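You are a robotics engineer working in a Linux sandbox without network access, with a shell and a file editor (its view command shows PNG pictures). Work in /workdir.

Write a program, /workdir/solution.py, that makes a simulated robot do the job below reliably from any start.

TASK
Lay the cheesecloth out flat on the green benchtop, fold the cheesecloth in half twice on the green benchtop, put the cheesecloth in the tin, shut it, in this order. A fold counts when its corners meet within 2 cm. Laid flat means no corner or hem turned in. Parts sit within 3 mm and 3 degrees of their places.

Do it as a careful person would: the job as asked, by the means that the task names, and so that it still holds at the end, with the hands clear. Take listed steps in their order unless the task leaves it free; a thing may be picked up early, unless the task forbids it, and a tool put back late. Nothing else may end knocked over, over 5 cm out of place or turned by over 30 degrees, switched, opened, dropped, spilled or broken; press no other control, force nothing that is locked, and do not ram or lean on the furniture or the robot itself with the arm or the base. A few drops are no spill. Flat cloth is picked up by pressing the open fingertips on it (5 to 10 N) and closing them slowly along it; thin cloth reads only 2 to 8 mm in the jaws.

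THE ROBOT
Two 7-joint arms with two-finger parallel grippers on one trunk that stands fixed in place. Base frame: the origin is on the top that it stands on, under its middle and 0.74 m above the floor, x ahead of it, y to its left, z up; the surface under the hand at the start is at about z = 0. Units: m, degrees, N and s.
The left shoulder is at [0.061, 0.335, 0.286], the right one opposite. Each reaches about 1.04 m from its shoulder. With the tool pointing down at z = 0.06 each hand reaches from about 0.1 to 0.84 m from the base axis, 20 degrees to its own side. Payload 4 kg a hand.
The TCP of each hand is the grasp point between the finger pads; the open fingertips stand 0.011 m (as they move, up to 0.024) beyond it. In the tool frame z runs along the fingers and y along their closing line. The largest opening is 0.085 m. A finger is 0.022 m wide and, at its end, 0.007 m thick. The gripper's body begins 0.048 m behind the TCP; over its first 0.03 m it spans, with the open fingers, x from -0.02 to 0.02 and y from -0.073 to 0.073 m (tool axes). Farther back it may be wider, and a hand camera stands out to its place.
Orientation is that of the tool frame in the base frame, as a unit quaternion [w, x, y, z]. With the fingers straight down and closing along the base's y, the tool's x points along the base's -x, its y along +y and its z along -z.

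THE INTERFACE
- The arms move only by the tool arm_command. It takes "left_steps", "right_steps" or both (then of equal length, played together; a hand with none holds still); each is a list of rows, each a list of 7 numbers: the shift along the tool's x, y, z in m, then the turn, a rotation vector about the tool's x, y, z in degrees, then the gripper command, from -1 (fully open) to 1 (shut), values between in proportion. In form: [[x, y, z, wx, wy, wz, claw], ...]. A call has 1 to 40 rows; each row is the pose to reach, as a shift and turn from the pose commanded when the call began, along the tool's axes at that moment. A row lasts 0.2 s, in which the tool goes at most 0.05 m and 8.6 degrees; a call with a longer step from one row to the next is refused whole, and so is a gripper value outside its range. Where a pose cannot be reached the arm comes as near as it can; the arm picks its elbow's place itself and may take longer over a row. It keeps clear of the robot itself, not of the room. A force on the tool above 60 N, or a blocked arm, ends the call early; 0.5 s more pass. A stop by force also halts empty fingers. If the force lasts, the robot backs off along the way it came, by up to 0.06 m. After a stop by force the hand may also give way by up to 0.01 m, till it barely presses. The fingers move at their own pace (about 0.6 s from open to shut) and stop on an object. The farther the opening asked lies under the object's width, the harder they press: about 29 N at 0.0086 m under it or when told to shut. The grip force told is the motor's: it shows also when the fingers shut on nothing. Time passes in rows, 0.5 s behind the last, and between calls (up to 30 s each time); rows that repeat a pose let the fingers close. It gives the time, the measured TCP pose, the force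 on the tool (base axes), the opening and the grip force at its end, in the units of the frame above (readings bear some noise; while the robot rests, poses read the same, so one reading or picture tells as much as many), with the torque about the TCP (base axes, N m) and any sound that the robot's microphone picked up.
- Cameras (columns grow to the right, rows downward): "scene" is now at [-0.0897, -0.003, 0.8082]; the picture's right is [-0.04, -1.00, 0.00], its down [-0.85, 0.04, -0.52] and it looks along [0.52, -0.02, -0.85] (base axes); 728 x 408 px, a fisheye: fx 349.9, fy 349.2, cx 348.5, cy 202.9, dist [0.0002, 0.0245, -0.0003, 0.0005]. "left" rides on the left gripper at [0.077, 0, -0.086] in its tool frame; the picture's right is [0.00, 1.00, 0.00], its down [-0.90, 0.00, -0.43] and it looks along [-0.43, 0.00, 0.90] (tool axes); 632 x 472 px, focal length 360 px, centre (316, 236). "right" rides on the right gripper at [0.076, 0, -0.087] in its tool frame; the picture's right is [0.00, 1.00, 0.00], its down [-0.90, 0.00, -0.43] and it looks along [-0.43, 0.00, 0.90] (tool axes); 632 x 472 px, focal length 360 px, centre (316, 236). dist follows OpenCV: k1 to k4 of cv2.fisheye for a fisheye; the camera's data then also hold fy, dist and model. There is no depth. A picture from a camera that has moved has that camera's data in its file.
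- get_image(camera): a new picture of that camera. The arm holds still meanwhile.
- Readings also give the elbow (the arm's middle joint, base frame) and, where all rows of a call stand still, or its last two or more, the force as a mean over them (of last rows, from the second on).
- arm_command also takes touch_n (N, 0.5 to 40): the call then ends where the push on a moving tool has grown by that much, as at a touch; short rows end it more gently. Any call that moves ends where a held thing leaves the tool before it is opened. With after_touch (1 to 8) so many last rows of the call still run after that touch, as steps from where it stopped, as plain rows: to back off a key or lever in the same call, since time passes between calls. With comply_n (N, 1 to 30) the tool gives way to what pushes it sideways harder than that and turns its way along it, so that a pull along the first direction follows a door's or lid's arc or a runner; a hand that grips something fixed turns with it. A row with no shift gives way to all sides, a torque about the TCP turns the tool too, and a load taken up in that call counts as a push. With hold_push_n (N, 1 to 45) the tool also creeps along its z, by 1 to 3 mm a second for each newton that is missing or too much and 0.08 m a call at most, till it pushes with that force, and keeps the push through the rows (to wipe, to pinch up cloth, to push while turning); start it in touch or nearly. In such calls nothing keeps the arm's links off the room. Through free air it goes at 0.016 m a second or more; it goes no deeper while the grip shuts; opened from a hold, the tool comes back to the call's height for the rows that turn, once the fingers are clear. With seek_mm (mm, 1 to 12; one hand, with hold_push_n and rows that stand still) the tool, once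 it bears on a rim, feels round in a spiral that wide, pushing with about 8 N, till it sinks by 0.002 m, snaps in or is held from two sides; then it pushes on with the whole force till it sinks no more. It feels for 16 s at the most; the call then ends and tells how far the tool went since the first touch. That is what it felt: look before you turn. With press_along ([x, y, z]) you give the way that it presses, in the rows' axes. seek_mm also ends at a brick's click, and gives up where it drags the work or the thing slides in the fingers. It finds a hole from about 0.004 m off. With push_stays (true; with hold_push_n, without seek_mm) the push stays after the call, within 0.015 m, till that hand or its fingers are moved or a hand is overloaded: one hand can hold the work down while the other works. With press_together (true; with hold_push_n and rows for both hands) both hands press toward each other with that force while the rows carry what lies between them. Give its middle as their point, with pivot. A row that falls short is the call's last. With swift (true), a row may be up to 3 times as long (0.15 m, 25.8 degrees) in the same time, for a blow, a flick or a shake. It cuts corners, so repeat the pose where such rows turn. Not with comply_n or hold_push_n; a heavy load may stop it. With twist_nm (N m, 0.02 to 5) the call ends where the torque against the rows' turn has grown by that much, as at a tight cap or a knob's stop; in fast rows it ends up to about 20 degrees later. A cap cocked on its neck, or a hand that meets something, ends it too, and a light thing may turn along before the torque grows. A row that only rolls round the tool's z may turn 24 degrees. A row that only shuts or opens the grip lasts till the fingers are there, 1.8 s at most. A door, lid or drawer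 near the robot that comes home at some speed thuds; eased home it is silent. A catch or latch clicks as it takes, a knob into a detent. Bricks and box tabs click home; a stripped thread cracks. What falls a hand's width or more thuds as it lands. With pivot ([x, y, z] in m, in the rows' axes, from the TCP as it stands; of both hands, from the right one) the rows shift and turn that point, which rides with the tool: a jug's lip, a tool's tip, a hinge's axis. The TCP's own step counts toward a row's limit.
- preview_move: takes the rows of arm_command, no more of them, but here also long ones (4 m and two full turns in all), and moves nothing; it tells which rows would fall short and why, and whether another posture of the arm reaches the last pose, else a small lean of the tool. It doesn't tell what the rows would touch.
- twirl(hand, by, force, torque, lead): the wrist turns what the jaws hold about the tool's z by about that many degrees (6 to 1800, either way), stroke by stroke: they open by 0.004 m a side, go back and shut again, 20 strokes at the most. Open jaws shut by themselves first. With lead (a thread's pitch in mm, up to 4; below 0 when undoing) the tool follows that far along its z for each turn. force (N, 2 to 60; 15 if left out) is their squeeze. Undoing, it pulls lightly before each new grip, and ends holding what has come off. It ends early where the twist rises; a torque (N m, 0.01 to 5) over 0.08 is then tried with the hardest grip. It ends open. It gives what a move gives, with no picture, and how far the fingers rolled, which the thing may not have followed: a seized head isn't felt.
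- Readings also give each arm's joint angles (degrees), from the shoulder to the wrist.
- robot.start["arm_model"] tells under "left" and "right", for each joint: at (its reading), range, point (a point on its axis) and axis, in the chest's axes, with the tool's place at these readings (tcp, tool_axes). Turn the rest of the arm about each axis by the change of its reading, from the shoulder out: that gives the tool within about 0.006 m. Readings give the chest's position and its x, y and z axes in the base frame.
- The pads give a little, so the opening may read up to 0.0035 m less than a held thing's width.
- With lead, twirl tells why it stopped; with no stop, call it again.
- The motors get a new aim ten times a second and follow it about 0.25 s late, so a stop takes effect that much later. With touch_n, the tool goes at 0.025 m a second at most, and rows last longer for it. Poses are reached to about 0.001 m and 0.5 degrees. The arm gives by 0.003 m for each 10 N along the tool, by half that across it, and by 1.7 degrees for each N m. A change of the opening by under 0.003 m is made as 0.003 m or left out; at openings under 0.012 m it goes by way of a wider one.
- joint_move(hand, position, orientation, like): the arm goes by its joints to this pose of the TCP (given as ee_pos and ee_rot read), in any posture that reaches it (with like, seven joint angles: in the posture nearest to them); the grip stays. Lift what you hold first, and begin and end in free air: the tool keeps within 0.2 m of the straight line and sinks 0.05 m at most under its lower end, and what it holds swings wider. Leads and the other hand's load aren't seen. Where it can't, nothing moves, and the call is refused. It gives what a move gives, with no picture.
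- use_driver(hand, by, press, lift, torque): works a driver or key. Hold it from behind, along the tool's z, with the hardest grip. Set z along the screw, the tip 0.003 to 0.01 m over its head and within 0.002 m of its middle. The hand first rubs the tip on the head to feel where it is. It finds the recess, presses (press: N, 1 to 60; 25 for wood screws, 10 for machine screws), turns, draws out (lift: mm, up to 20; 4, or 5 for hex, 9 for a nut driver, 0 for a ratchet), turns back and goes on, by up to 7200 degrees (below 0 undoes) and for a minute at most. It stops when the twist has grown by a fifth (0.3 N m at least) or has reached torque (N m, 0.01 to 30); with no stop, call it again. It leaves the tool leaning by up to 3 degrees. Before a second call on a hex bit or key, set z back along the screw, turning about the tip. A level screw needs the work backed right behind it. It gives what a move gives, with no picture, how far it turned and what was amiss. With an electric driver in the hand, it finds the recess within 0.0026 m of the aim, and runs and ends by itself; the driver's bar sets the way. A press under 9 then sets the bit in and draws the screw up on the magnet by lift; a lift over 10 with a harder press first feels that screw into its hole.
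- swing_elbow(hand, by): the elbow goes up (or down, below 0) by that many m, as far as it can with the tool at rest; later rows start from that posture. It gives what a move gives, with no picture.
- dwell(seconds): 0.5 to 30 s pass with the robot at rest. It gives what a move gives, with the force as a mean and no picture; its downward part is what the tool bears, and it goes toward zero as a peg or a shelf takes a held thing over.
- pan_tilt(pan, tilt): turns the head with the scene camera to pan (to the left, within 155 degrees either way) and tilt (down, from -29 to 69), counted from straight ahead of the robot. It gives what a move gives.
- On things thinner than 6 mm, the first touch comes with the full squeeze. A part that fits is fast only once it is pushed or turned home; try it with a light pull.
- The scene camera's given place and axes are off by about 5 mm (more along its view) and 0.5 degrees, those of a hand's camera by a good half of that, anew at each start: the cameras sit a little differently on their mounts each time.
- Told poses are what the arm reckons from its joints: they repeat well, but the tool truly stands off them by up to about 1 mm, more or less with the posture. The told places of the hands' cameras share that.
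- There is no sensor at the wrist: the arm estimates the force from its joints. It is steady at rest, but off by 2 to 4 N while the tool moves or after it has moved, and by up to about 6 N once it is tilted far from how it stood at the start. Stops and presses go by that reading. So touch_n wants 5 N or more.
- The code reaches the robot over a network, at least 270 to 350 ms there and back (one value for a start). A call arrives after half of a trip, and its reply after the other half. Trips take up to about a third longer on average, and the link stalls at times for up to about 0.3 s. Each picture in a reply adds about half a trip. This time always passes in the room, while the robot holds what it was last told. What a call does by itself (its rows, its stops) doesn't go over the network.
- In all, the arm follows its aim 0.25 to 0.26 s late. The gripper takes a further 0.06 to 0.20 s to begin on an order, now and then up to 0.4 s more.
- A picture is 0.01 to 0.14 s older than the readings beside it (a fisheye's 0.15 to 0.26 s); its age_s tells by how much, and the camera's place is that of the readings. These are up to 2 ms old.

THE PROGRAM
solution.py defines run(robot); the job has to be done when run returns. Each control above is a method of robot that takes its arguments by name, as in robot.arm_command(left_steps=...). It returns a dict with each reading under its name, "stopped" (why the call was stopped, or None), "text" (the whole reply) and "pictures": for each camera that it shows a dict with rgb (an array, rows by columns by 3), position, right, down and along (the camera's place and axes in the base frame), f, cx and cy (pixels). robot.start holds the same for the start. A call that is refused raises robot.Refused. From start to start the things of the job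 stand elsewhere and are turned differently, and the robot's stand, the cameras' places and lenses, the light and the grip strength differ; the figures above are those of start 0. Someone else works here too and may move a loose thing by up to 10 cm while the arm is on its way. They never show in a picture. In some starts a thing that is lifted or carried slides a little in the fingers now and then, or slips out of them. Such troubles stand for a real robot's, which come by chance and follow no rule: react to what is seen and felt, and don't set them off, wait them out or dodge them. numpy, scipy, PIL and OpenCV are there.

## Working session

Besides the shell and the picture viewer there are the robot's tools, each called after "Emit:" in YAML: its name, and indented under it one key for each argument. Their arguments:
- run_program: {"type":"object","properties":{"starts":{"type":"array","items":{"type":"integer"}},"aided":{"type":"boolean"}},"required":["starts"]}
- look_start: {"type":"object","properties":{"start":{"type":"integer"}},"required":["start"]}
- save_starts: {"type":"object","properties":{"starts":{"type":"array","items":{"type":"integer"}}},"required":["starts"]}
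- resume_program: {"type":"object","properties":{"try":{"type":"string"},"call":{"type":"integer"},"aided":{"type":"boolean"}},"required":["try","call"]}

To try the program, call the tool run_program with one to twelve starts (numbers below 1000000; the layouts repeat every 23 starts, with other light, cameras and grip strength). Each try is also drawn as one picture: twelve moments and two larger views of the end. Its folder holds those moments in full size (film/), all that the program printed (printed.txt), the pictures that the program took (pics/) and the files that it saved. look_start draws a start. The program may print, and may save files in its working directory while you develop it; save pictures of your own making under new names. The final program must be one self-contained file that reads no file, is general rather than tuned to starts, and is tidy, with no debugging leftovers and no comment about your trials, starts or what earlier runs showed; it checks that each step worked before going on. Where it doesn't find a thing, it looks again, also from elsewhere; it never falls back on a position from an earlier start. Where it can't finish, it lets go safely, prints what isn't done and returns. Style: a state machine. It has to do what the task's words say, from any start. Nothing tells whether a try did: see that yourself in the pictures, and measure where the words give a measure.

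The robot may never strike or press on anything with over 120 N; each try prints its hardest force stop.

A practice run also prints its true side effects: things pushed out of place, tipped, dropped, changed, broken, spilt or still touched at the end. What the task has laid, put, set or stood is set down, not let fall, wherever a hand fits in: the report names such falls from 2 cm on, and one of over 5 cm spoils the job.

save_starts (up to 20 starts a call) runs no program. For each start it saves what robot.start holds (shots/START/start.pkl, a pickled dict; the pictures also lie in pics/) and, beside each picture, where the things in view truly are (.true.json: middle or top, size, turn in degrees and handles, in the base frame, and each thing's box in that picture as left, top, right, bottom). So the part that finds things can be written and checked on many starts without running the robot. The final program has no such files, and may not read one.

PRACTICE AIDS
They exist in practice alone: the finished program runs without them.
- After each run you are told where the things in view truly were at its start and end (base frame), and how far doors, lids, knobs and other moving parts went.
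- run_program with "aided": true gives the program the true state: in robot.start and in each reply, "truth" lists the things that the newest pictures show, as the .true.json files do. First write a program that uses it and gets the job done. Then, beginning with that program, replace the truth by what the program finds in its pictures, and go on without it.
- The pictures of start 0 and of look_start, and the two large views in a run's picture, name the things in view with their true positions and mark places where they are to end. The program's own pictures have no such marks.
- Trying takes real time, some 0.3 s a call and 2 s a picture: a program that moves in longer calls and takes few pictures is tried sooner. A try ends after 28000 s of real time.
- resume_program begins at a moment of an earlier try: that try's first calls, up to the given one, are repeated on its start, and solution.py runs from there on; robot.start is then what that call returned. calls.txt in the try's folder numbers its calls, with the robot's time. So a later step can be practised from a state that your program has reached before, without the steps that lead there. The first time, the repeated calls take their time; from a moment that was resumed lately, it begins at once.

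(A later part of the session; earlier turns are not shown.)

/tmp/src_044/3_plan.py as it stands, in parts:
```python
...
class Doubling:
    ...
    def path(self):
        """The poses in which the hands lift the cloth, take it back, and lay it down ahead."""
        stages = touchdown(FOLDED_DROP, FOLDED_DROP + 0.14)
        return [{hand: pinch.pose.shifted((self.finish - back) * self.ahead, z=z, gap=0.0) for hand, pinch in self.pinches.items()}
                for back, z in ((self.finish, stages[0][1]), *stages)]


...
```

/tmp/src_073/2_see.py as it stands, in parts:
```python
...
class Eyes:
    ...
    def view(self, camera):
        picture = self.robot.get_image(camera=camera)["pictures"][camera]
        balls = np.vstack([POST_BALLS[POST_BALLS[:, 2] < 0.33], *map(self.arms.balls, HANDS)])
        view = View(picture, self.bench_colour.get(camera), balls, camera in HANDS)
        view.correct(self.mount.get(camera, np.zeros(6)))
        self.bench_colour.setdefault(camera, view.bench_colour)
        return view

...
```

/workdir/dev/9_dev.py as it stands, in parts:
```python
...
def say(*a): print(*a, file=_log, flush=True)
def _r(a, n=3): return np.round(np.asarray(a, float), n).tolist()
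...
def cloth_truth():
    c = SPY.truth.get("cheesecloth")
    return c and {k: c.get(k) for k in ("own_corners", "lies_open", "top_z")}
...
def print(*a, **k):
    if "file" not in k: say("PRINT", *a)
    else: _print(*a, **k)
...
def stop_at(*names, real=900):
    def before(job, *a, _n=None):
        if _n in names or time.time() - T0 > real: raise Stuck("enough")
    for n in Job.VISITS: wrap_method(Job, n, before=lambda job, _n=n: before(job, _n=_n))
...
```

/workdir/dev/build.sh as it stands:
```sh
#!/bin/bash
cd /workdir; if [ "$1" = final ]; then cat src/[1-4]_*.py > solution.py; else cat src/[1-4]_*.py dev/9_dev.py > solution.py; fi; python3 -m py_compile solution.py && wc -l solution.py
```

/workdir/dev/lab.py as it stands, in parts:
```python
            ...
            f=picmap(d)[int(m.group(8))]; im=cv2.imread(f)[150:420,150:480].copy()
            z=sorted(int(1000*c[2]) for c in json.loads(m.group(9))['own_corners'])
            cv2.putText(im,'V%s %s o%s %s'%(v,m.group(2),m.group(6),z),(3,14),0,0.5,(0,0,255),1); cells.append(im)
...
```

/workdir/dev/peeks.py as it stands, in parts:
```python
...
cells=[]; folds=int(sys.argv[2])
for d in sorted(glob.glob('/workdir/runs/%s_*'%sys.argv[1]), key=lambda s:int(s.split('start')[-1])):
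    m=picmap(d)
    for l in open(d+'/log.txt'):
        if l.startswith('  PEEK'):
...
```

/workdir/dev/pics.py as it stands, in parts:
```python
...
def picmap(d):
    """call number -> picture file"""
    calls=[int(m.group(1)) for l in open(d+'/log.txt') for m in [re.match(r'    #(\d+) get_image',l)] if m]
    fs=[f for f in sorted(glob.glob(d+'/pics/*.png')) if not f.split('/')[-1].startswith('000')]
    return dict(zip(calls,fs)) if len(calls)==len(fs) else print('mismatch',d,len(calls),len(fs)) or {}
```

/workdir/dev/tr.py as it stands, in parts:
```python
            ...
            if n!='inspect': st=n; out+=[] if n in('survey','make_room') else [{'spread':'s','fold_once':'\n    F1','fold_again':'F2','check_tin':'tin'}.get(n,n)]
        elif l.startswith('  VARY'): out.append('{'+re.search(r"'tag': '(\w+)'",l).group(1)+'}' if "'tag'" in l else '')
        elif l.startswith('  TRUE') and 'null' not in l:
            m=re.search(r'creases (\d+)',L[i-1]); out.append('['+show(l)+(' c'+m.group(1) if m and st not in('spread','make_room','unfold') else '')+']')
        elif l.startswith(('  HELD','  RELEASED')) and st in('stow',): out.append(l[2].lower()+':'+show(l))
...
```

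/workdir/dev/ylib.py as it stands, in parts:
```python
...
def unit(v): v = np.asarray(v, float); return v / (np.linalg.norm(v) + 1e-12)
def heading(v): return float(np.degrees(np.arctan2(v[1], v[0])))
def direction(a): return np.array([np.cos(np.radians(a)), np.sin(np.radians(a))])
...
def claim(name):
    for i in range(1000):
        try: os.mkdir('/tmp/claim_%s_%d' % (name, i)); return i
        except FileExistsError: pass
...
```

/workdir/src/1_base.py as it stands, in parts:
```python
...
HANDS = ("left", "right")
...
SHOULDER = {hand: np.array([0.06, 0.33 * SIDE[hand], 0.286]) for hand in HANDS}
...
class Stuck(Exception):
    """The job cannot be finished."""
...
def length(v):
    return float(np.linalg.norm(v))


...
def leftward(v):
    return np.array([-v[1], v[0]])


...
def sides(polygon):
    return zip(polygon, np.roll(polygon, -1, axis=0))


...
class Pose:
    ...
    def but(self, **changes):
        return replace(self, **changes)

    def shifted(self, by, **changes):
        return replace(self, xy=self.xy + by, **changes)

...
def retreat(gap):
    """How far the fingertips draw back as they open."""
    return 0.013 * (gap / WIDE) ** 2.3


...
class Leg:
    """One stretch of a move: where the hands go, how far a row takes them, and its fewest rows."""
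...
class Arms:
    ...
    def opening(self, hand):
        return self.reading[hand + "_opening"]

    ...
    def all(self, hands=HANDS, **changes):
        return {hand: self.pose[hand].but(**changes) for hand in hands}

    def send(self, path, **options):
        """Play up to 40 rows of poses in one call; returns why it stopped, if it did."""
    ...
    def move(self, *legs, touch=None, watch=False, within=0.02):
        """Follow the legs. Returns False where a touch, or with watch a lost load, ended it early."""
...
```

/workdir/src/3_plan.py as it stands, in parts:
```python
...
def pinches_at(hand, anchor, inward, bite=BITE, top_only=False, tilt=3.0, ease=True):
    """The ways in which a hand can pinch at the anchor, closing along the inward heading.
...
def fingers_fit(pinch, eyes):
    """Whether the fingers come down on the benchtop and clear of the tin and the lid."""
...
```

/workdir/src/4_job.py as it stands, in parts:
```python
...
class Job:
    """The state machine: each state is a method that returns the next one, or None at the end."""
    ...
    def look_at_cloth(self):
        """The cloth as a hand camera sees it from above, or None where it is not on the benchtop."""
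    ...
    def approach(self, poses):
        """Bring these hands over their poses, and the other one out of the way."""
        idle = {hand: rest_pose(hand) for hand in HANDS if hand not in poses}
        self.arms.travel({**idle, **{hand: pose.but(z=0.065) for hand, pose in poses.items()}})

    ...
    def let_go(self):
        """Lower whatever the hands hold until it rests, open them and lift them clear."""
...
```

View /tmp/m.png

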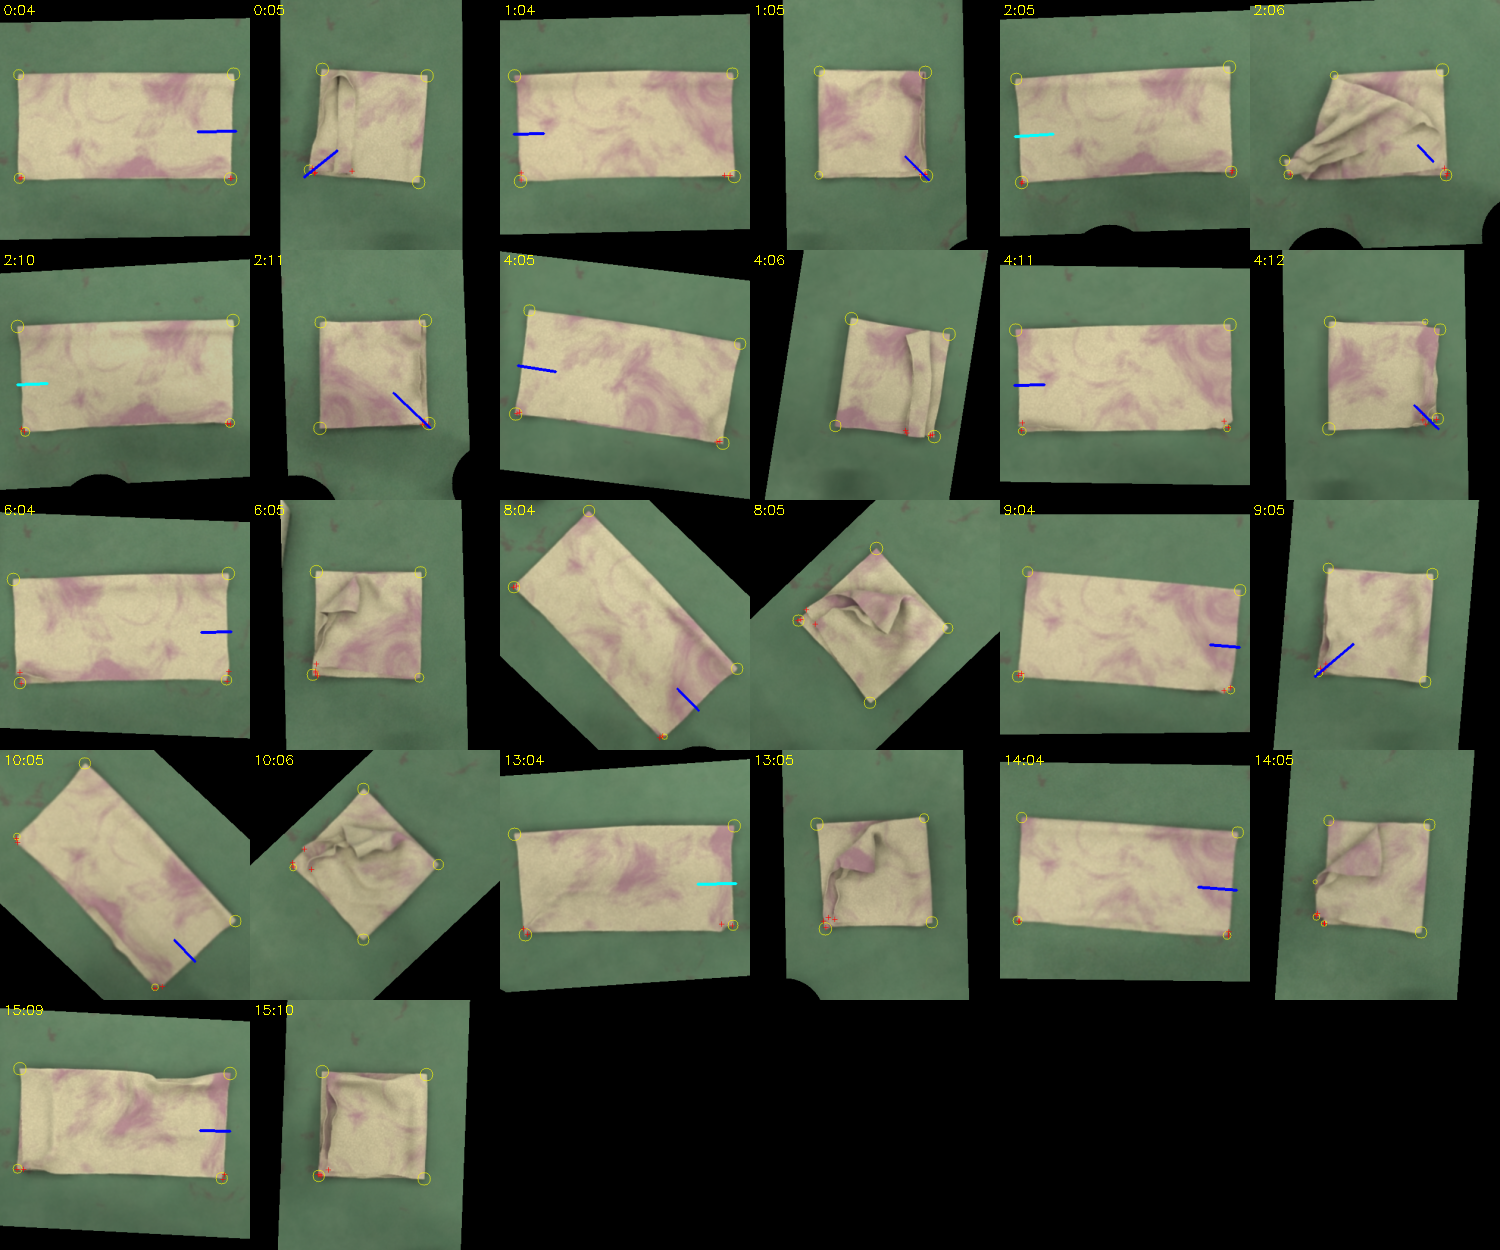

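View /tmp/p.png

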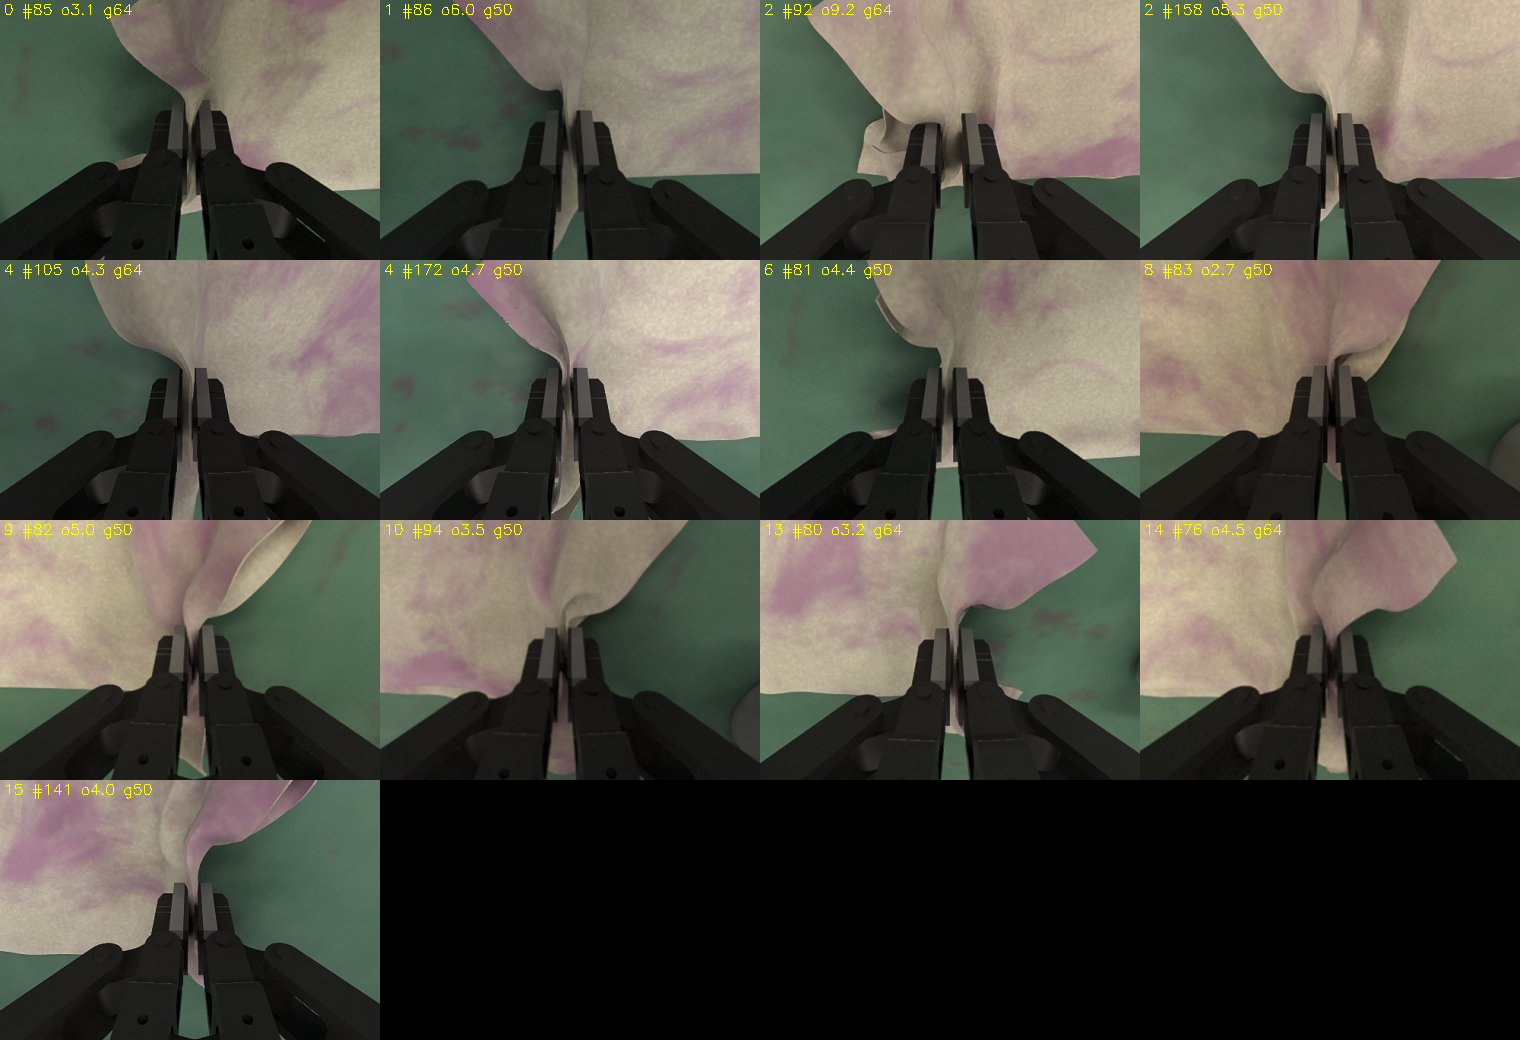

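```bash
cd /workdir; cat > dev/f2.py <<'EOF'
import sys,glob,re,json,numpy as np
# f2.py RUN...: second folds: slide of the lower corners at each moment, the carried corners (ahead, toward the closed edge, z)
def C(l): return np.array(json.JSONDecoder().raw_decode(l[l.index('{"own'):])[0]['own_corners'])*1000
rows=[]
for d in sorted(sum([glob.glob('/workdir/runs/%s_*'%r) for r in sys.argv[1:]],[]), key=lambda s:(s.split('_start')[0],int(s.split('start')[-1]))):
    L=open(d+'/log.txt').read().split('\n')
    for i,l in enumerate(L):
        if l.startswith('STATE fold_again'):
            j=next((k for k in range(i+1,len(L)) if L[k].startswith('STATE')),len(L)); blk=L[i:j]
            P=[x for x in blk if 'PINCH' in x]; H=[x for x in blk if x.startswith('  HELD')]; K=[x for x in blk if x.startswith('  PEEK')]
            T=[x for x in L[j:j+14] if x.startswith('  TRUE')]; S=[x for x in L[j:j+14] if x.startswith('  SHAPE')]
            V=[re.search(r"'tag': '(\w+)'",x).group(1) for x in L[i-1:i+2] if 'VARY' in x]
            if not(P and H and T): rows.append((V,d.split('/')[-1].replace('start',''),[x for x in blk if 'PRINT' in x])); continue
            b=C([x for x in L[:i] if x.startswith('  TRUE')][-1]); h=C(H[0]); r=C(T[0]); p=eval(P[0][7:])[0]
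            u=np.array([np.cos(np.radians(p[2])),np.sin(np.radians(p[2]))]); a=np.array(p[1])*1000; v=np.array([-u[1],u[0]]); v*=np.sign(v@(a-b[:,:2].mean(0)))
            o=np.argsort(b[:,:2]@u); near=sorted(o[:2],key=lambda k:b[k,2]); tg=list(o[2:]); f=lambda e:'%d,%d'%(e[:2]@u,e[:2]@v)
            s='%s o%s slid %s'%(p[0][0],[x for x in blk if 'OPENING' in x][-1].split()[1],'/'.join('%d'%((c[tg].mean(0)-b[tg].mean(0))[:2]@u) for c in ([C(K[0])] if K else [])+[h,r]))
            s+=' held '+' '.join('%s,z%d'%(f(h[k]-h[tg].mean(0)),h[k,2]) for k in near)+' -> '+' '.join('%s,z%d'%(f(r[k]-r[tg].mean(0)),r[k,2]) for k in near)
            D=r[:,None]-r[None]; s+=' K%d/%d'%(np.linalg.norm(D,axis=2).max(),np.linalg.norm(D[...,:2],axis=2).max())
            m=re.search(r'creases (\d+)',S[0]); s+=' c'+(m.group(1) if m else '?')
            rows.append((V,d.split('/')[-1].replace('start',''),s))
for V,n,s in sorted(rows,key=lambda r:r[0]): print(*V,n,s)
EOF
python dev/f2.py 074 075
```

```text
b44 075_1 l o6.0 slid -2/-1/0 held -51,20,z8 -35,3,z39 -> -12,12,z22 3,0,z13 K23/19 c116
b44 075_2 r o5.3 slid -2/0/0 held -73,39,z25 -62,14,z37 -> 0,5,z11 7,0,z10 K13/10 c209
b44 075_4 l o4.7 slid -2/-1/2 held -57,16,z11 7,27,z16 -> -3,14,z45 20,4,z7 K47/26 c54
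b44 075_6 l o4.4 slid -3/7/17 held -70,9,z21 -64,23,z30 -> 1,1,z22 0,16,z14 K22/20 c1277
b44 075_8 l o2.7 slid -1/4/7 held -52,29,z41 -39,17,z35 -> -23,14,z15 4,20,z11 K31/29 c2140
b44 075_9 l o5.3 slid -6/-5/-5 held -48,22,z34 -48,14,z40 -> -4,11,z22 3,4,z17 K24/15 c135
b44 075_10 l o3.5 slid 0/10/26 held -68,46,z39 -49,42,z41 -> -26,17,z31 6,32,z16 K44/36 c2064
b44 075_15 l o4.0 slid 0/6/6 held -71,19,z8 -76,14,z13 -> -14,9,z13 0,1,z15 K22/18 c1618
b58 075_0 l o3.1 slid -4/14/14 held -91,32,z6 -88,16,z18 -> -62,3,z19 4,8,z18 K67/67 c679
b58 075_2 r o9.2 slid -5/-2/-2 held -263,14,z14 -86,22,z6 -> -263,14,z15 -3,11,z8 K264/264 c3755
b58 075_4 l o4.3 slid -6/-3/29 held -57,3,z16 -57,-1,z18 -> -44,0,z20 -41,-3,z21 K45/45 c1629
b58 075_13 r o3.2 slid -1/4/4 held -79,17,z23 -64,10,z35 -> -17,8,z21 -6,11,z8 K27/20 c1450
b58 075_14 l o4.5 slid -9/-6/-6 held -63,12,z29 -48,18,z37 -> 14,12,z7 12,16,z8 K21/20 c1188
hi 074_0 l o3.6 slid 11/10 held -51,34,z25 -49,21,z43 -> 0,16,z21 11,3,z7 K33/27 c2060
hi 074_11 r o4.5 slid 1/1 held -51,5,z13 -35,4,z32 -> 2,-1,z18 15,1,z4 K19/16 c409
hi 074_14 l o2.9 slid 5/8 held -190,-21,z7 -51,32,z34 -> -191,-21,z7 6,15,z21 K202/201 c1502
hi3 074_1 l o4.4 slid 17/24 held -47,1,z24 -37,2,z39 -> 1,-3,z25 8,-5,z14 K25/23 c2301
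hi3 074_4 l o3.1 slid 1/1 held -75,47,z46 -20,-5,z24 -> -84,63,z38 20,0,z4 K127/122 c2423
hi3 074_5 l o4.0 slid 0/2 held -20,7,z28 -21,3,z37 -> 19,5,z28 33,5,z16 K38/35 c1653
hi3 074_7 l o3.6 slid -2/-2 held 1,17,z25 0,37,z25 -> 14,20,z8 -1,34,z8 K36/36 c1989
hi3 074_20 l o4.4 slid 4/4 held -49,20,z28 -46,17,z34 -> 9,7,z13 9,5,z13 K17/12 c0
lo 074_4 l o4.3 slid 2/10 held -35,11,z33 -33,2,z32 -> 4,8,z17 10,0,z17 K17/12 c177
lo 074_9 l o5.9 slid 2/2 held -44,15,z25 -37,-1,z37 -> 5,9,z17 10,-7,z15 K22/17 c852
lo 074_12 l o6.8 slid 4/4 held -57,9,z13 -37,2,z35 -> 2,-4,z20 13,-2,z4 K19/15 c25
lo 074_17 l o4.0 slid -1/0 held -61,20,z23 -40,9,z25 -> 16,6,z12 21,0,z6 K22/22 c682
lo 074_20 l o2.8 slid 30/30 held -20,7,z15 -32,5,z13 -> -20,5,z10 -32,1,z9 K37/37 c230
lo3 074_0 l o2.9 slid 16/16 held -62,52,z41 0,31,z13 -> -59,35,z44 4,20,z7 K81/70 c4143
lo3 074_2 r o11.7 slid 3/2 held -261,-37,z1 -24,17,z61 -> -260,-37,z1 9,8,z9 K274/274 c2157
lo3 074_5 l o2.4 slid 22/56 held -319,-48,z22 -23,11,z37 -> -318,-58,z22 -16,20,z48 K336/336 c1955
lo3 074_7 r o3.2 slid 18/26 held -22,4,z41 -53,36,z35 -> 20,7,z6 -6,6,z7 K27/27 c1832
lo3 074_11 r o3.5 slid 29/37 held -69,9,z11 -69,32,z14 -> -64,2,z13 -14,14,z32 K68/67 c2866
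```

```bash
cd /workdir; cat > /tmp/z.py <<'EOF'
import sys,cv2,numpy as np
sys.path.insert(0,'/workdir/dev'); from pics import picmap
cells=[]
for s,n in ((8,83),(10,94),(6,81),(15,141),(1,86),(2,158),(9,82),(4,172)):
    im=cv2.imread(picmap('/workdir/runs/075_start%d'%s)[n])[100:400,196:436]; im=cv2.resize(im,None,fx=1.6,fy=1.6,interpolation=cv2.INTER_CUBIC)
    im=np.uint8(np.clip((im/255.)**0.7*255*1.1,0,255))
    cv2.putText(im,'%d #%d'%(s,n),(3,14),0,0.5,(0,255,255),1); cells.append(im)
cv2.imwrite('/tmp/p.png',np.vstack([np.hstack(cells[:4]),np.hstack(cells[4:])]))
EOF
python /tmp/z.py; grep -A14 "STATE fold_again" runs/075_start8/log.txt | cut -c1-260; grep -A14 "STATE fold_again" runs/075_start1/log.txt | cut -c1-260
```

```text
STATE fold_again t=208.8 real=581
  PINCH [('left', [0.171, 0.036], 44, -226, [-1.0, -1.0], 0.0, False)]
    #76 t=212.9 rows=8   ('l', [0.152, 0.018, 0.155], [-2.0, 1.0, -0.0], 0.0504, [53, 18, -28]) ('r', [0.405, -0.49, 0.243], [1.0, -2.0, -0.0], 0.0853, [-20, 14, 7])
    #77 t=214.2 rows=2   ('l', [0.152, 0.018, 0.089], [1.0, 0.0, -0.0], 0.0504, [58, 26, -23]) ('r', [0.404, -0.491, 0.244], [0.0, 0.0, -1.0], 0.0853, [-20, 13, 7])
    #78 t=217.5 rows=2 {'touch_n': 14}  ('l', [0.152, 0.018, 0.03], [0.0, 0.0, 0.0], 0.0504, [64, 35, -15])
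    #79 t=219.2 rows=4 {'hold_push_n': 10}  ('l', [0.152, 0.018, 0.021], [-2.0, 2.0, 14.0], 0.0517, [66, 36, -13])
    #80 t=221.1 rows=5 {'hold_push_n': 10}  ('l', [0.17, 0.034, 0.026], [-1.0, -1.0, 10.0], 0.0036, [62, 34, -13])
    #81 t=222.3 rows=1   ('l', [0.17, 0.036, 0.042], [0.0, 0.0, -1.0], 0.0027, [59, 32, -16])
  OPENING 2.7
    #82 t=223.7 rows=3   ('l', [0.184, 0.05, 0.069], [-0.0, -1.0, -0.0], 0.0027, [53, 27, -20])
    #83 get_image {'camera': 'left'}
  PEEK 83 left {"anchor": [0.1706, 0.036], "inward": 43.69337196034655, "gap": 0.049999999999999996, "opening": 0.0027, "folds": 1} {"own_corners": [[0.137, 0.068, 0.065], [0.342, 0.306, 0.001], [0.341, 0.311, 0.004], [0.128, 0.068, 0.064]], "lies_open": 0.46,
    #84 t=228.8 rows=18   ('l', [0.371, 0.227, 0.035], [-2.0, -0.0, 3.0], 0.0032, [4, 34, -19])
  HELD {"own_corners": [[0.328, 0.255, 0.041], [0.346, 0.311, 0.001], [0.345, 0.315, 0.005], [0.329, 0.273, 0.035]], "lies_open": 0.26, "top_z": 0.041}
    #85 t=232.8 rows=10   ('l', [0.402, 0.258, 0.063], [1.0, 0.0, -2.0], 0.0304, [-7, 32, -24])
STATE fold_again t=206.4 real=578
  PINCH [('left', [0.305, 0.072], -89, -179, [-0.0, 2.0], 0.0, False)]
    #79 t=210.2 rows=8   ('l', [0.305, 0.097, 0.154], [1.0, 0.0, 3.0], 0.0504, [29, 17, -16]) ('r', [0.404, -0.49, 0.244], [1.0, -1.0, -1.0], 0.0851, [-16, 14, 11])
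    #80 t=211.4 rows=2   ('l', [0.305, 0.098, 0.09], [1.0, 0.0, 3.0], 0.0504, [32, 25, -13]) ('r', [0.404, -0.49, 0.243], [0.0, -1.0, -0.0], 0.0851, [-16, 14, 11])
    #81 t=214.6 rows=2 {'touch_n': 14}  ('l', [0.304, 0.097, 0.03], [0.0, 2.0, 2.0], 0.0504, [36, 34, -8])
    #82 t=216.2 rows=4 {'hold_push_n': 10}  ('l', [0.305, 0.097, 0.023], [0.0, 2.0, 2.0], 0.0504, [36, 35, -8])
    #83 t=218.1 rows=5 {'hold_push_n': 10}  ('l', [0.306, 0.073, 0.026], [-2.0, 4.0, 9.0], 0.0064, [39, 35, -8])
    #84 t=219.1 rows=1   ('l', [0.305, 0.073, 0.042], [-0.0, -1.0, 0.0], 0.006, [39, 33, -8])
  OPENING 6.0
    #85 t=220.5 rows=3   ('l', [0.305, 0.052, 0.07], [2.0, 1.0, 0.0], 0.006, [40, 30, -10])
    #86 get_image {'camera': 'left'}
  PEEK 86 left {"anchor": [0.3052, 0.072], "inward": -88.99296827826072, "gap": 0.049999999999999996, "opening": 0.006, "folds": 1} {"own_corners": [[0.235, -0.23, 0.013], [0.258, 0.082, 0.044], [0.238, 0.072, 0.071], [0.235, -0.238, 0.017]], "lies_open": 0.45
    #87 t=225.7 rows=18   ('l', [0.31, -0.206, 0.034], [-1.0, 3.0, 2.0], 0.0064, [62, 54, -6])
  HELD {"own_corners": [[0.235, -0.231, 0.012], [0.255, -0.183, 0.008], [0.238, -0.199, 0.039], [0.235, -0.239, 0.017]], "lies_open": 0.26, "top_z": 0.04}
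    #88 t=228.9 rows=10   ('l', [0.311, -0.25, 0.064], [0.0, 1.0, 1.0], 0.0304, [64, 57, -6])
```

View /tmp/p.png

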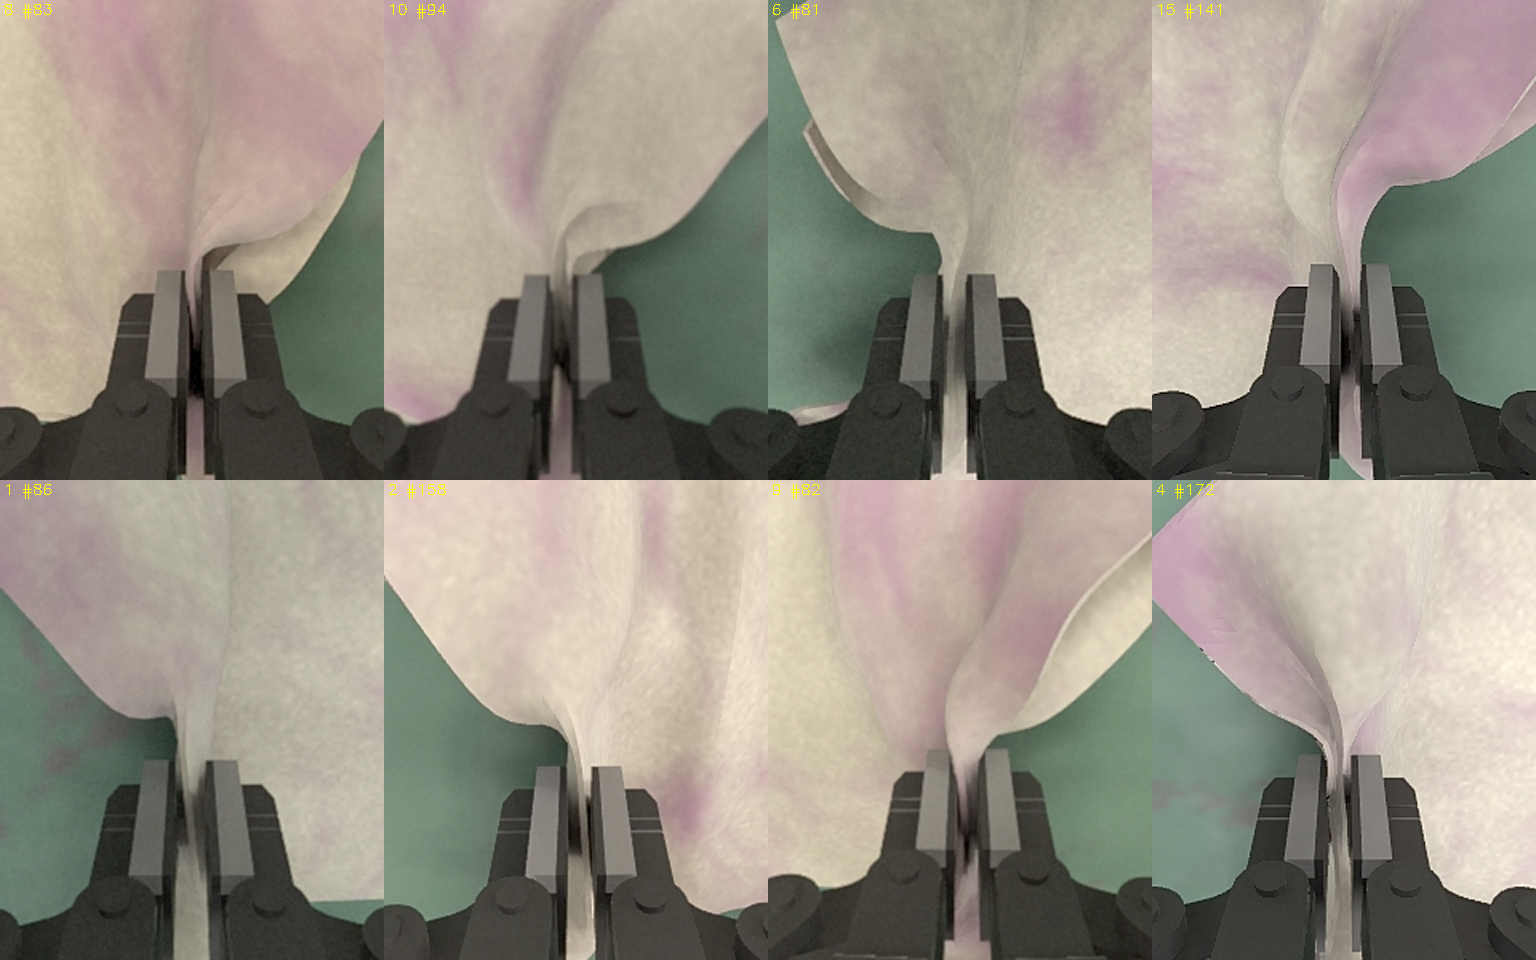

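```bash
cd /workdir; cat > dev/pz.py <<'EOF'
import sys,glob,re,json,numpy as np
state=sys.argv[1]; rows=[]
for d in sorted(sum([glob.glob('/workdir/runs/%s_*'%r) for r in sys.argv[2:]],[])):
    L=open(d+'/log.txt').read().split('\n')
    for i,l in enumerate(L):
        if l.startswith('STATE '+state):
            j=next((k for k in range(i+1,len(L)) if L[k].startswith('STATE')),len(L)); blk=L[i:j]
            hp=[k for k,x in enumerate(blk) if 'hold_push_n' in x]
            if len(hp)<2: continue
            g=lambda x:[eval(m) for m in re.findall(r"\('[lr]', \[.*?\], \[.*?\], [\d.e-]+, \[.*?\]\)",x)]
            P=eval([x for x in blk if 'PINCH' in x][0][7:])
            for n,(a,b,c,e) in enumerate(zip(*[g(blk[k]) for k in (hp[0]-1,hp[0],hp[1],hp[1]+1)])):
                p=P[n]; u=np.array([np.cos(np.radians(p[2])),np.sin(np.radians(p[2]))])
                ret=0.013*(b[3]/0.085)**2.3
                rows.append((e[3]*1000,'%s %s gap %.0f tilt %.0f push %s | f0 %d | z %.1f f %d (%d) | z %.1f f %d (%d) o %.1f | moved %.0f'%(d.split('/')[-1].replace('start',''),a[0],a[3]*1000,-np.dot(p[4],u),re.search(r"n': (\d+)",blk[hp[0]]).group(1),a[2][2],(b[1][2]-0.024+ret)*1000,b[2][2],np.dot(b[2][:2],u),(c[1][2]-0.024)*1000,c[2][2],np.dot(c[2][:2],u),c[3]*1000,1000*(np.array(c[1][:2])-b[1][:2])@u)))
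for o,s in sorted(rows): print('%.1f'%o,s)
EOF
python dev/pz.py fold_again 074 075; echo; python dev/pz.py stow 074 075
```

```text
2.4 074_5 l gap 40 tilt 2 push 7 | f0 0 | z 4.4 f 6 (-1) | z 3.0 f 2 (0) o 2.4 | moved 18
2.7 075_8 l gap 50 tilt 1 push 10 | f0 0 | z 1.1 f 14 (0) | z 2.0 f 10 (-1) o 3.6 | moved 24
2.8 074_20 l gap 40 tilt 2 push 7 | f0 -2 | z 1.5 f 9 (0) | z 4.0 f 9 (-1) o 5.5 | moved 19
2.9 074_0 l gap 40 tilt 2 push 7 | f0 0 | z 1.5 f 7 (0) | z 2.0 f 8 (-2) o 2.9 | moved 17
2.9 074_14 l gap 40 tilt 2 push 7 | f0 0 | z 2.5 f 7 (2) | z 2.0 f 6 (-1) o 2.9 | moved 16
3.1 074_4 l gap 40 tilt 2 push 7 | f0 0 | z 1.3 f 9 (0) | z 1.0 f 6 (0) o 4.0 | moved 17
3.1 075_0 l gap 64 tilt 2 push 10 | f0 1 | z 1.0 f 6 (0) | z 2.0 f 15 (0) o 4.1 | moved 30
3.2 074_7 r gap 40 tilt 2 push 7 | f0 -1 | z 2.3 f 8 (1) | z 2.0 f 6 (0) o 3.2 | moved 16
3.2 075_13 r gap 64 tilt 2 push 10 | f0 1 | z 1.9 f 3 (0) | z 2.0 f 10 (0) o 5.3 | moved 34
3.5 074_11 r gap 40 tilt 2 push 7 | f0 0 | z 1.4 f 7 (-2) | z 2.0 f 9 (-3) o 4.0 | moved 16
3.5 075_10 l gap 50 tilt 1 push 10 | f0 1 | z 2.0 f 11 (2) | z 2.0 f 12 (-2) o 5.1 | moved 24
3.6 074_0 l gap 40 tilt 2 push 7 | f0 1 | z 2.3 f 2 (-1) | z 2.0 f 8 (0) o 3.6 | moved 17
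3.6 074_7 l gap 40 tilt 2 push 7 | f0 0 | z 1.5 f 9 (1) | z 1.0 f 7 (-2) o 4.0 | moved 17
4.0 074_17 l gap 40 tilt 2 push 7 | f0 0 | z 1.3 f 7 (1) | z 1.0 f 7 (0) o 4.0 | moved 17
4.0 074_5 l gap 40 tilt 2 push 7 | f0 -1 | z 2.3 f 6 (0) | z 2.0 f 6 (0) o 4.0 | moved 18
4.0 075_15 l gap 50 tilt 2 push 10 | f0 2 | z 1.9 f 6 (0) | z 2.0 f 10 (-3) o 4.0 | moved 22
4.3 074_4 l gap 40 tilt 2 push 7 | f0 0 | z 2.3 f 7 (0) | z 1.0 f 4 (0) o 4.3 | moved 18
4.3 075_4 l gap 64 tilt 2 push 10 | f0 0 | z 1.0 f 8 (0) | z 2.0 f 12 (-1) o 4.7 | moved 31
4.4 074_1 l gap 40 tilt 2 push 7 | f0 2 | z 4.4 f 2 (-1) | z 2.0 f 4 (-2) o 4.4 | moved 18
4.4 074_20 l gap 40 tilt 2 push 7 | f0 -3 | z 1.4 f 8 (3) | z 1.0 f 8 (-1) o 4.4 | moved 17
4.4 075_6 l gap 50 tilt 2 push 10 | f0 1 | z 1.9 f 6 (-2) | z 4.0 f 14 (0) o 8.2 | moved 23
4.5 074_11 r gap 41 tilt 2 push 7 | f0 0 | z 1.5 f 7 (0) | z 1.0 f 5 (-2) o 4.5 | moved 17
4.5 075_14 l gap 64 tilt 2 push 10 | f0 -2 | z 1.1 f 11 (1) | z 2.0 f 12 (-1) o 4.5 | moved 28
4.7 075_4 l gap 50 tilt 2 push 10 | f0 0 | z 2.0 f 10 (0) | z 2.0 f 10 (-1) o 4.7 | moved 24
5.3 075_2 r gap 50 tilt 2 push 10 | f0 -1 | z 1.3 f 12 (3) | z 2.0 f 8 (-2) o 6.8 | moved 23
5.3 075_9 l gap 50 tilt 2 push 10 | f0 0 | z -0.0 f 8 (0) | z 0.0 f 10 (0) o 7.6 | moved 23
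5.9 074_9 l gap 40 tilt 2 push 7 | f0 0 | z 1.3 f 6 (1) | z 1.0 f 6 (0) o 6.3 | moved 17
6.0 075_1 l gap 50 tilt 2 push 10 | f0 2 | z 2.9 f 2 (-1) | z 2.0 f 9 (-4) o 6.4 | moved 24
6.8 074_12 l gap 40 tilt 2 push 7 | f0 1 | z 1.2 f 5 (0) | z 1.0 f 5 (-2) o 6.8 | moved 17
9.2 075_2 r gap 64 tilt 2 push 10 | f0 -1 | z 1.4 f 10 (1) | z 1.0 f 12 (-2) o 9.9 | moved 29
11.7 074_2 r gap 40 tilt 2 push 7 | f0 -2 | z 1.4 f 10 (0) | z 1.0 f 6 (-1) o 11.7 | moved 16

2.7 074_11 l gap 56 tilt 1 push 7 | f0 -2 | z 3.1 f 6 (0) | z 4.0 f 6 (-3) o 2.7 | moved 25
3.1 075_0 l gap 70 tilt 3 push 12 | f0 -1 | z 2.7 f 12 (-1) | z 3.0 f 15 (0) o 3.6 | moved 36
3.2 074_1 l gap 46 tilt 1 push 7 | f0 2 | z 4.2 f 3 (0) | z 4.0 f 6 (-1) o 5.3 | moved 19
3.2 075_13 r gap 56 tilt 3 push 14 | f0 1 | z 3.1 f 10 (1) | z 4.0 f 13 (-1) o 3.6 | moved 26
3.6 074_12 l gap 46 tilt 1 push 7 | f0 0 | z 3.3 f 6 (0) | z 4.0 f 8 (-1) o 5.1 | moved 20
3.7 074_20 l gap 46 tilt 1 push 7 | f0 -2 | z 2.3 f 9 (1) | z 3.0 f 7 (-2) o 6.4 | moved 20
3.7 075_4 l gap 56 tilt 3 push 14 | f0 0 | z 2.3 f 15 (0) | z 3.0 f 14 (-2) o 3.7 | moved 27
4.3 075_10 l gap 71 tilt 3 push 12 | f0 0 | z 2.9 f 10 (0) | z 3.0 f 15 (-2) o 4.3 | moved 34
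4.4 075_1 l gap 56 tilt 3 push 14 | f0 3 | z 3.1 f 10 (0) | z 3.0 f 16 (0) o 4.8 | moved 25
5.3 075_15 l gap 85 tilt 3 push 12 | f0 1 | z 5.9 f 2 (0) | z 2.0 f 16 (0) o 11.1 | moved 45
5.6 075_9 l gap 85 tilt 3 push 12 | f0 0 | z 2.0 f 0 (0) | z 2.0 f 14 (1) o 6.3 | moved 46
5.9 075_2 l gap 85 tilt 3 push 12 | f0 2 | z 7.0 f 3 (0) | z 1.0 f 14 (1) o 20.0 | moved 40
9.9 074_4 l gap 46 tilt 1 push 7 | f0 0 | z 2.2 f 7 (0) | z 3.0 f 6 (-2) o 10.5 | moved 19
```

```bash
cd /workdir; cat > dev/variant.py <<'EOF'
_k = claim("b76")
def lab_pinch(job, hand, p, dh, rows, push, cap=8):
    arms = job.arms; way = direction(p.inward)
    tilt = lambda gap: min(cap, math.degrees(math.asin(dh / (gap + 0.007)))) if dh else 2.0
    base = np.array(p.pose.lean); pose = p.pose.but(lean=base - tilt(p.pose.gap) * way)
    job.approach({hand: pose})
    arms.move(Leg({hand: pose.but(z=0.02)}, 0.025), Leg({hand: pose.but(z=0.003 - retreat(pose.gap))}, 0.008))
    arms.send([arms.all([hand])] * 4, hold_push_n=push)
    r0 = arms.reading; z0 = arms.pose[hand].z; xy0 = arms.pose[hand].xy; l0 = arms.pose[hand].lean
    path = []
    for share in (*np.linspace(0, 1, rows + 1)[1:], 1.0):
        gap = pose.gap * (1 - share)
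        path.append({hand: pose.but(xy=xy0 + (p.anchor - pose.xy) * share, gap=gap, lean=base - tilt(gap) * way, z=z0 + 0.6 * (retreat(pose.gap) - retreat(gap)))})
    arms.send(path, hold_push_n=push)
    r1 = arms.reading; low = arms.pose[hand]
    arms.move(Leg({hand: low.shifted(0.005 * way, z=0.02)}, 0.01), Leg({hand: low.shifted(0.02 * way, z=0.045)}, 0.012))
    o = arms.opening(hand); job.eyes.view(hand)
    tq = lambda r: float(np.dot(r[hand + "_ft_torque"][:2], leftward(way)))
    say("  PEEK", SPY.n, hand, json.dumps(dict(anchor=_r(p.anchor, 4), inward=p.inward, gap=p.pose.gap, opening=o, folds=1, dh=dh, rows=rows, push=push, z0=round(1000 * (z0 + retreat(pose.gap)), 1), z1=round(1000 * low.z, 1),
        f0=r0[hand + "_force"][2], f1=r1[hand + "_force"][2], tq0=round(tq(r0), 2), tilt0=round(float(-l0 @ way), 1), tilt1=round(float(-np.dot(low.lean, way)), 1), o1=r1[hand + "_opening"], lean=round(length(base)))), json.dumps(cloth_truth()))
    arms.move(Leg({hand: low.but(z=0.007, lean=base)}, 0.015), Leg({hand: pose.but(z=0.005, lean=base)}, rows=4), {hand: pose.but(z=0.05, lean=base)})
def fold_again(job):
    global HEM_MARGIN
    HEM_MARGIN = 0.009
    c = job.corners; mid = c.mean(axis=0); loose = job.folds[0]; spots = []
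    for a, b in sides(c):
        inward = leftward(unit(b - a))
        if length(b - a) < 0.25: spots.append((0, (a + b) / 2 - 0.01 * loose, inward))
        elif inward @ loose < 0: spots += [(1 + n, a + s * (b - a), inward) for n, s in enumerate((0.5, 0.25, 0.75))]
    combos = list(itertools.product((0, .0022, .003), (.034, .044), (4, 8)))
    for n, (kind, edge, inward) in enumerate(sorted(spots, key=lambda s: s[0])):
        dh, bite, rows = combos[(_k + 5 * n) % 12]
        options = [(p.cost + length(edge - SHOULDER[h][:2]), h, p) for h in HANDS for p in pinches_at(h, edge + bite * inward, heading(inward), bite, tilt=0) if p.cost < 0.8 and fingers_fit(p, job.eyes)]
        if options:
            _, h, p = min(options, key=lambda o: o[0]); say("  SPOT", kind)
            try: lab_pinch(job, h, p, dh, rows, 9)
            except Setback as e: say("  trouble", e); job.let_go()
    job.look_at_cloth()
    raise Stuck("enough")
Job.fold_again = fold_again
stop_at(real=800)
EOF
dev/build.sh
```

```text
1894 solution.py
```

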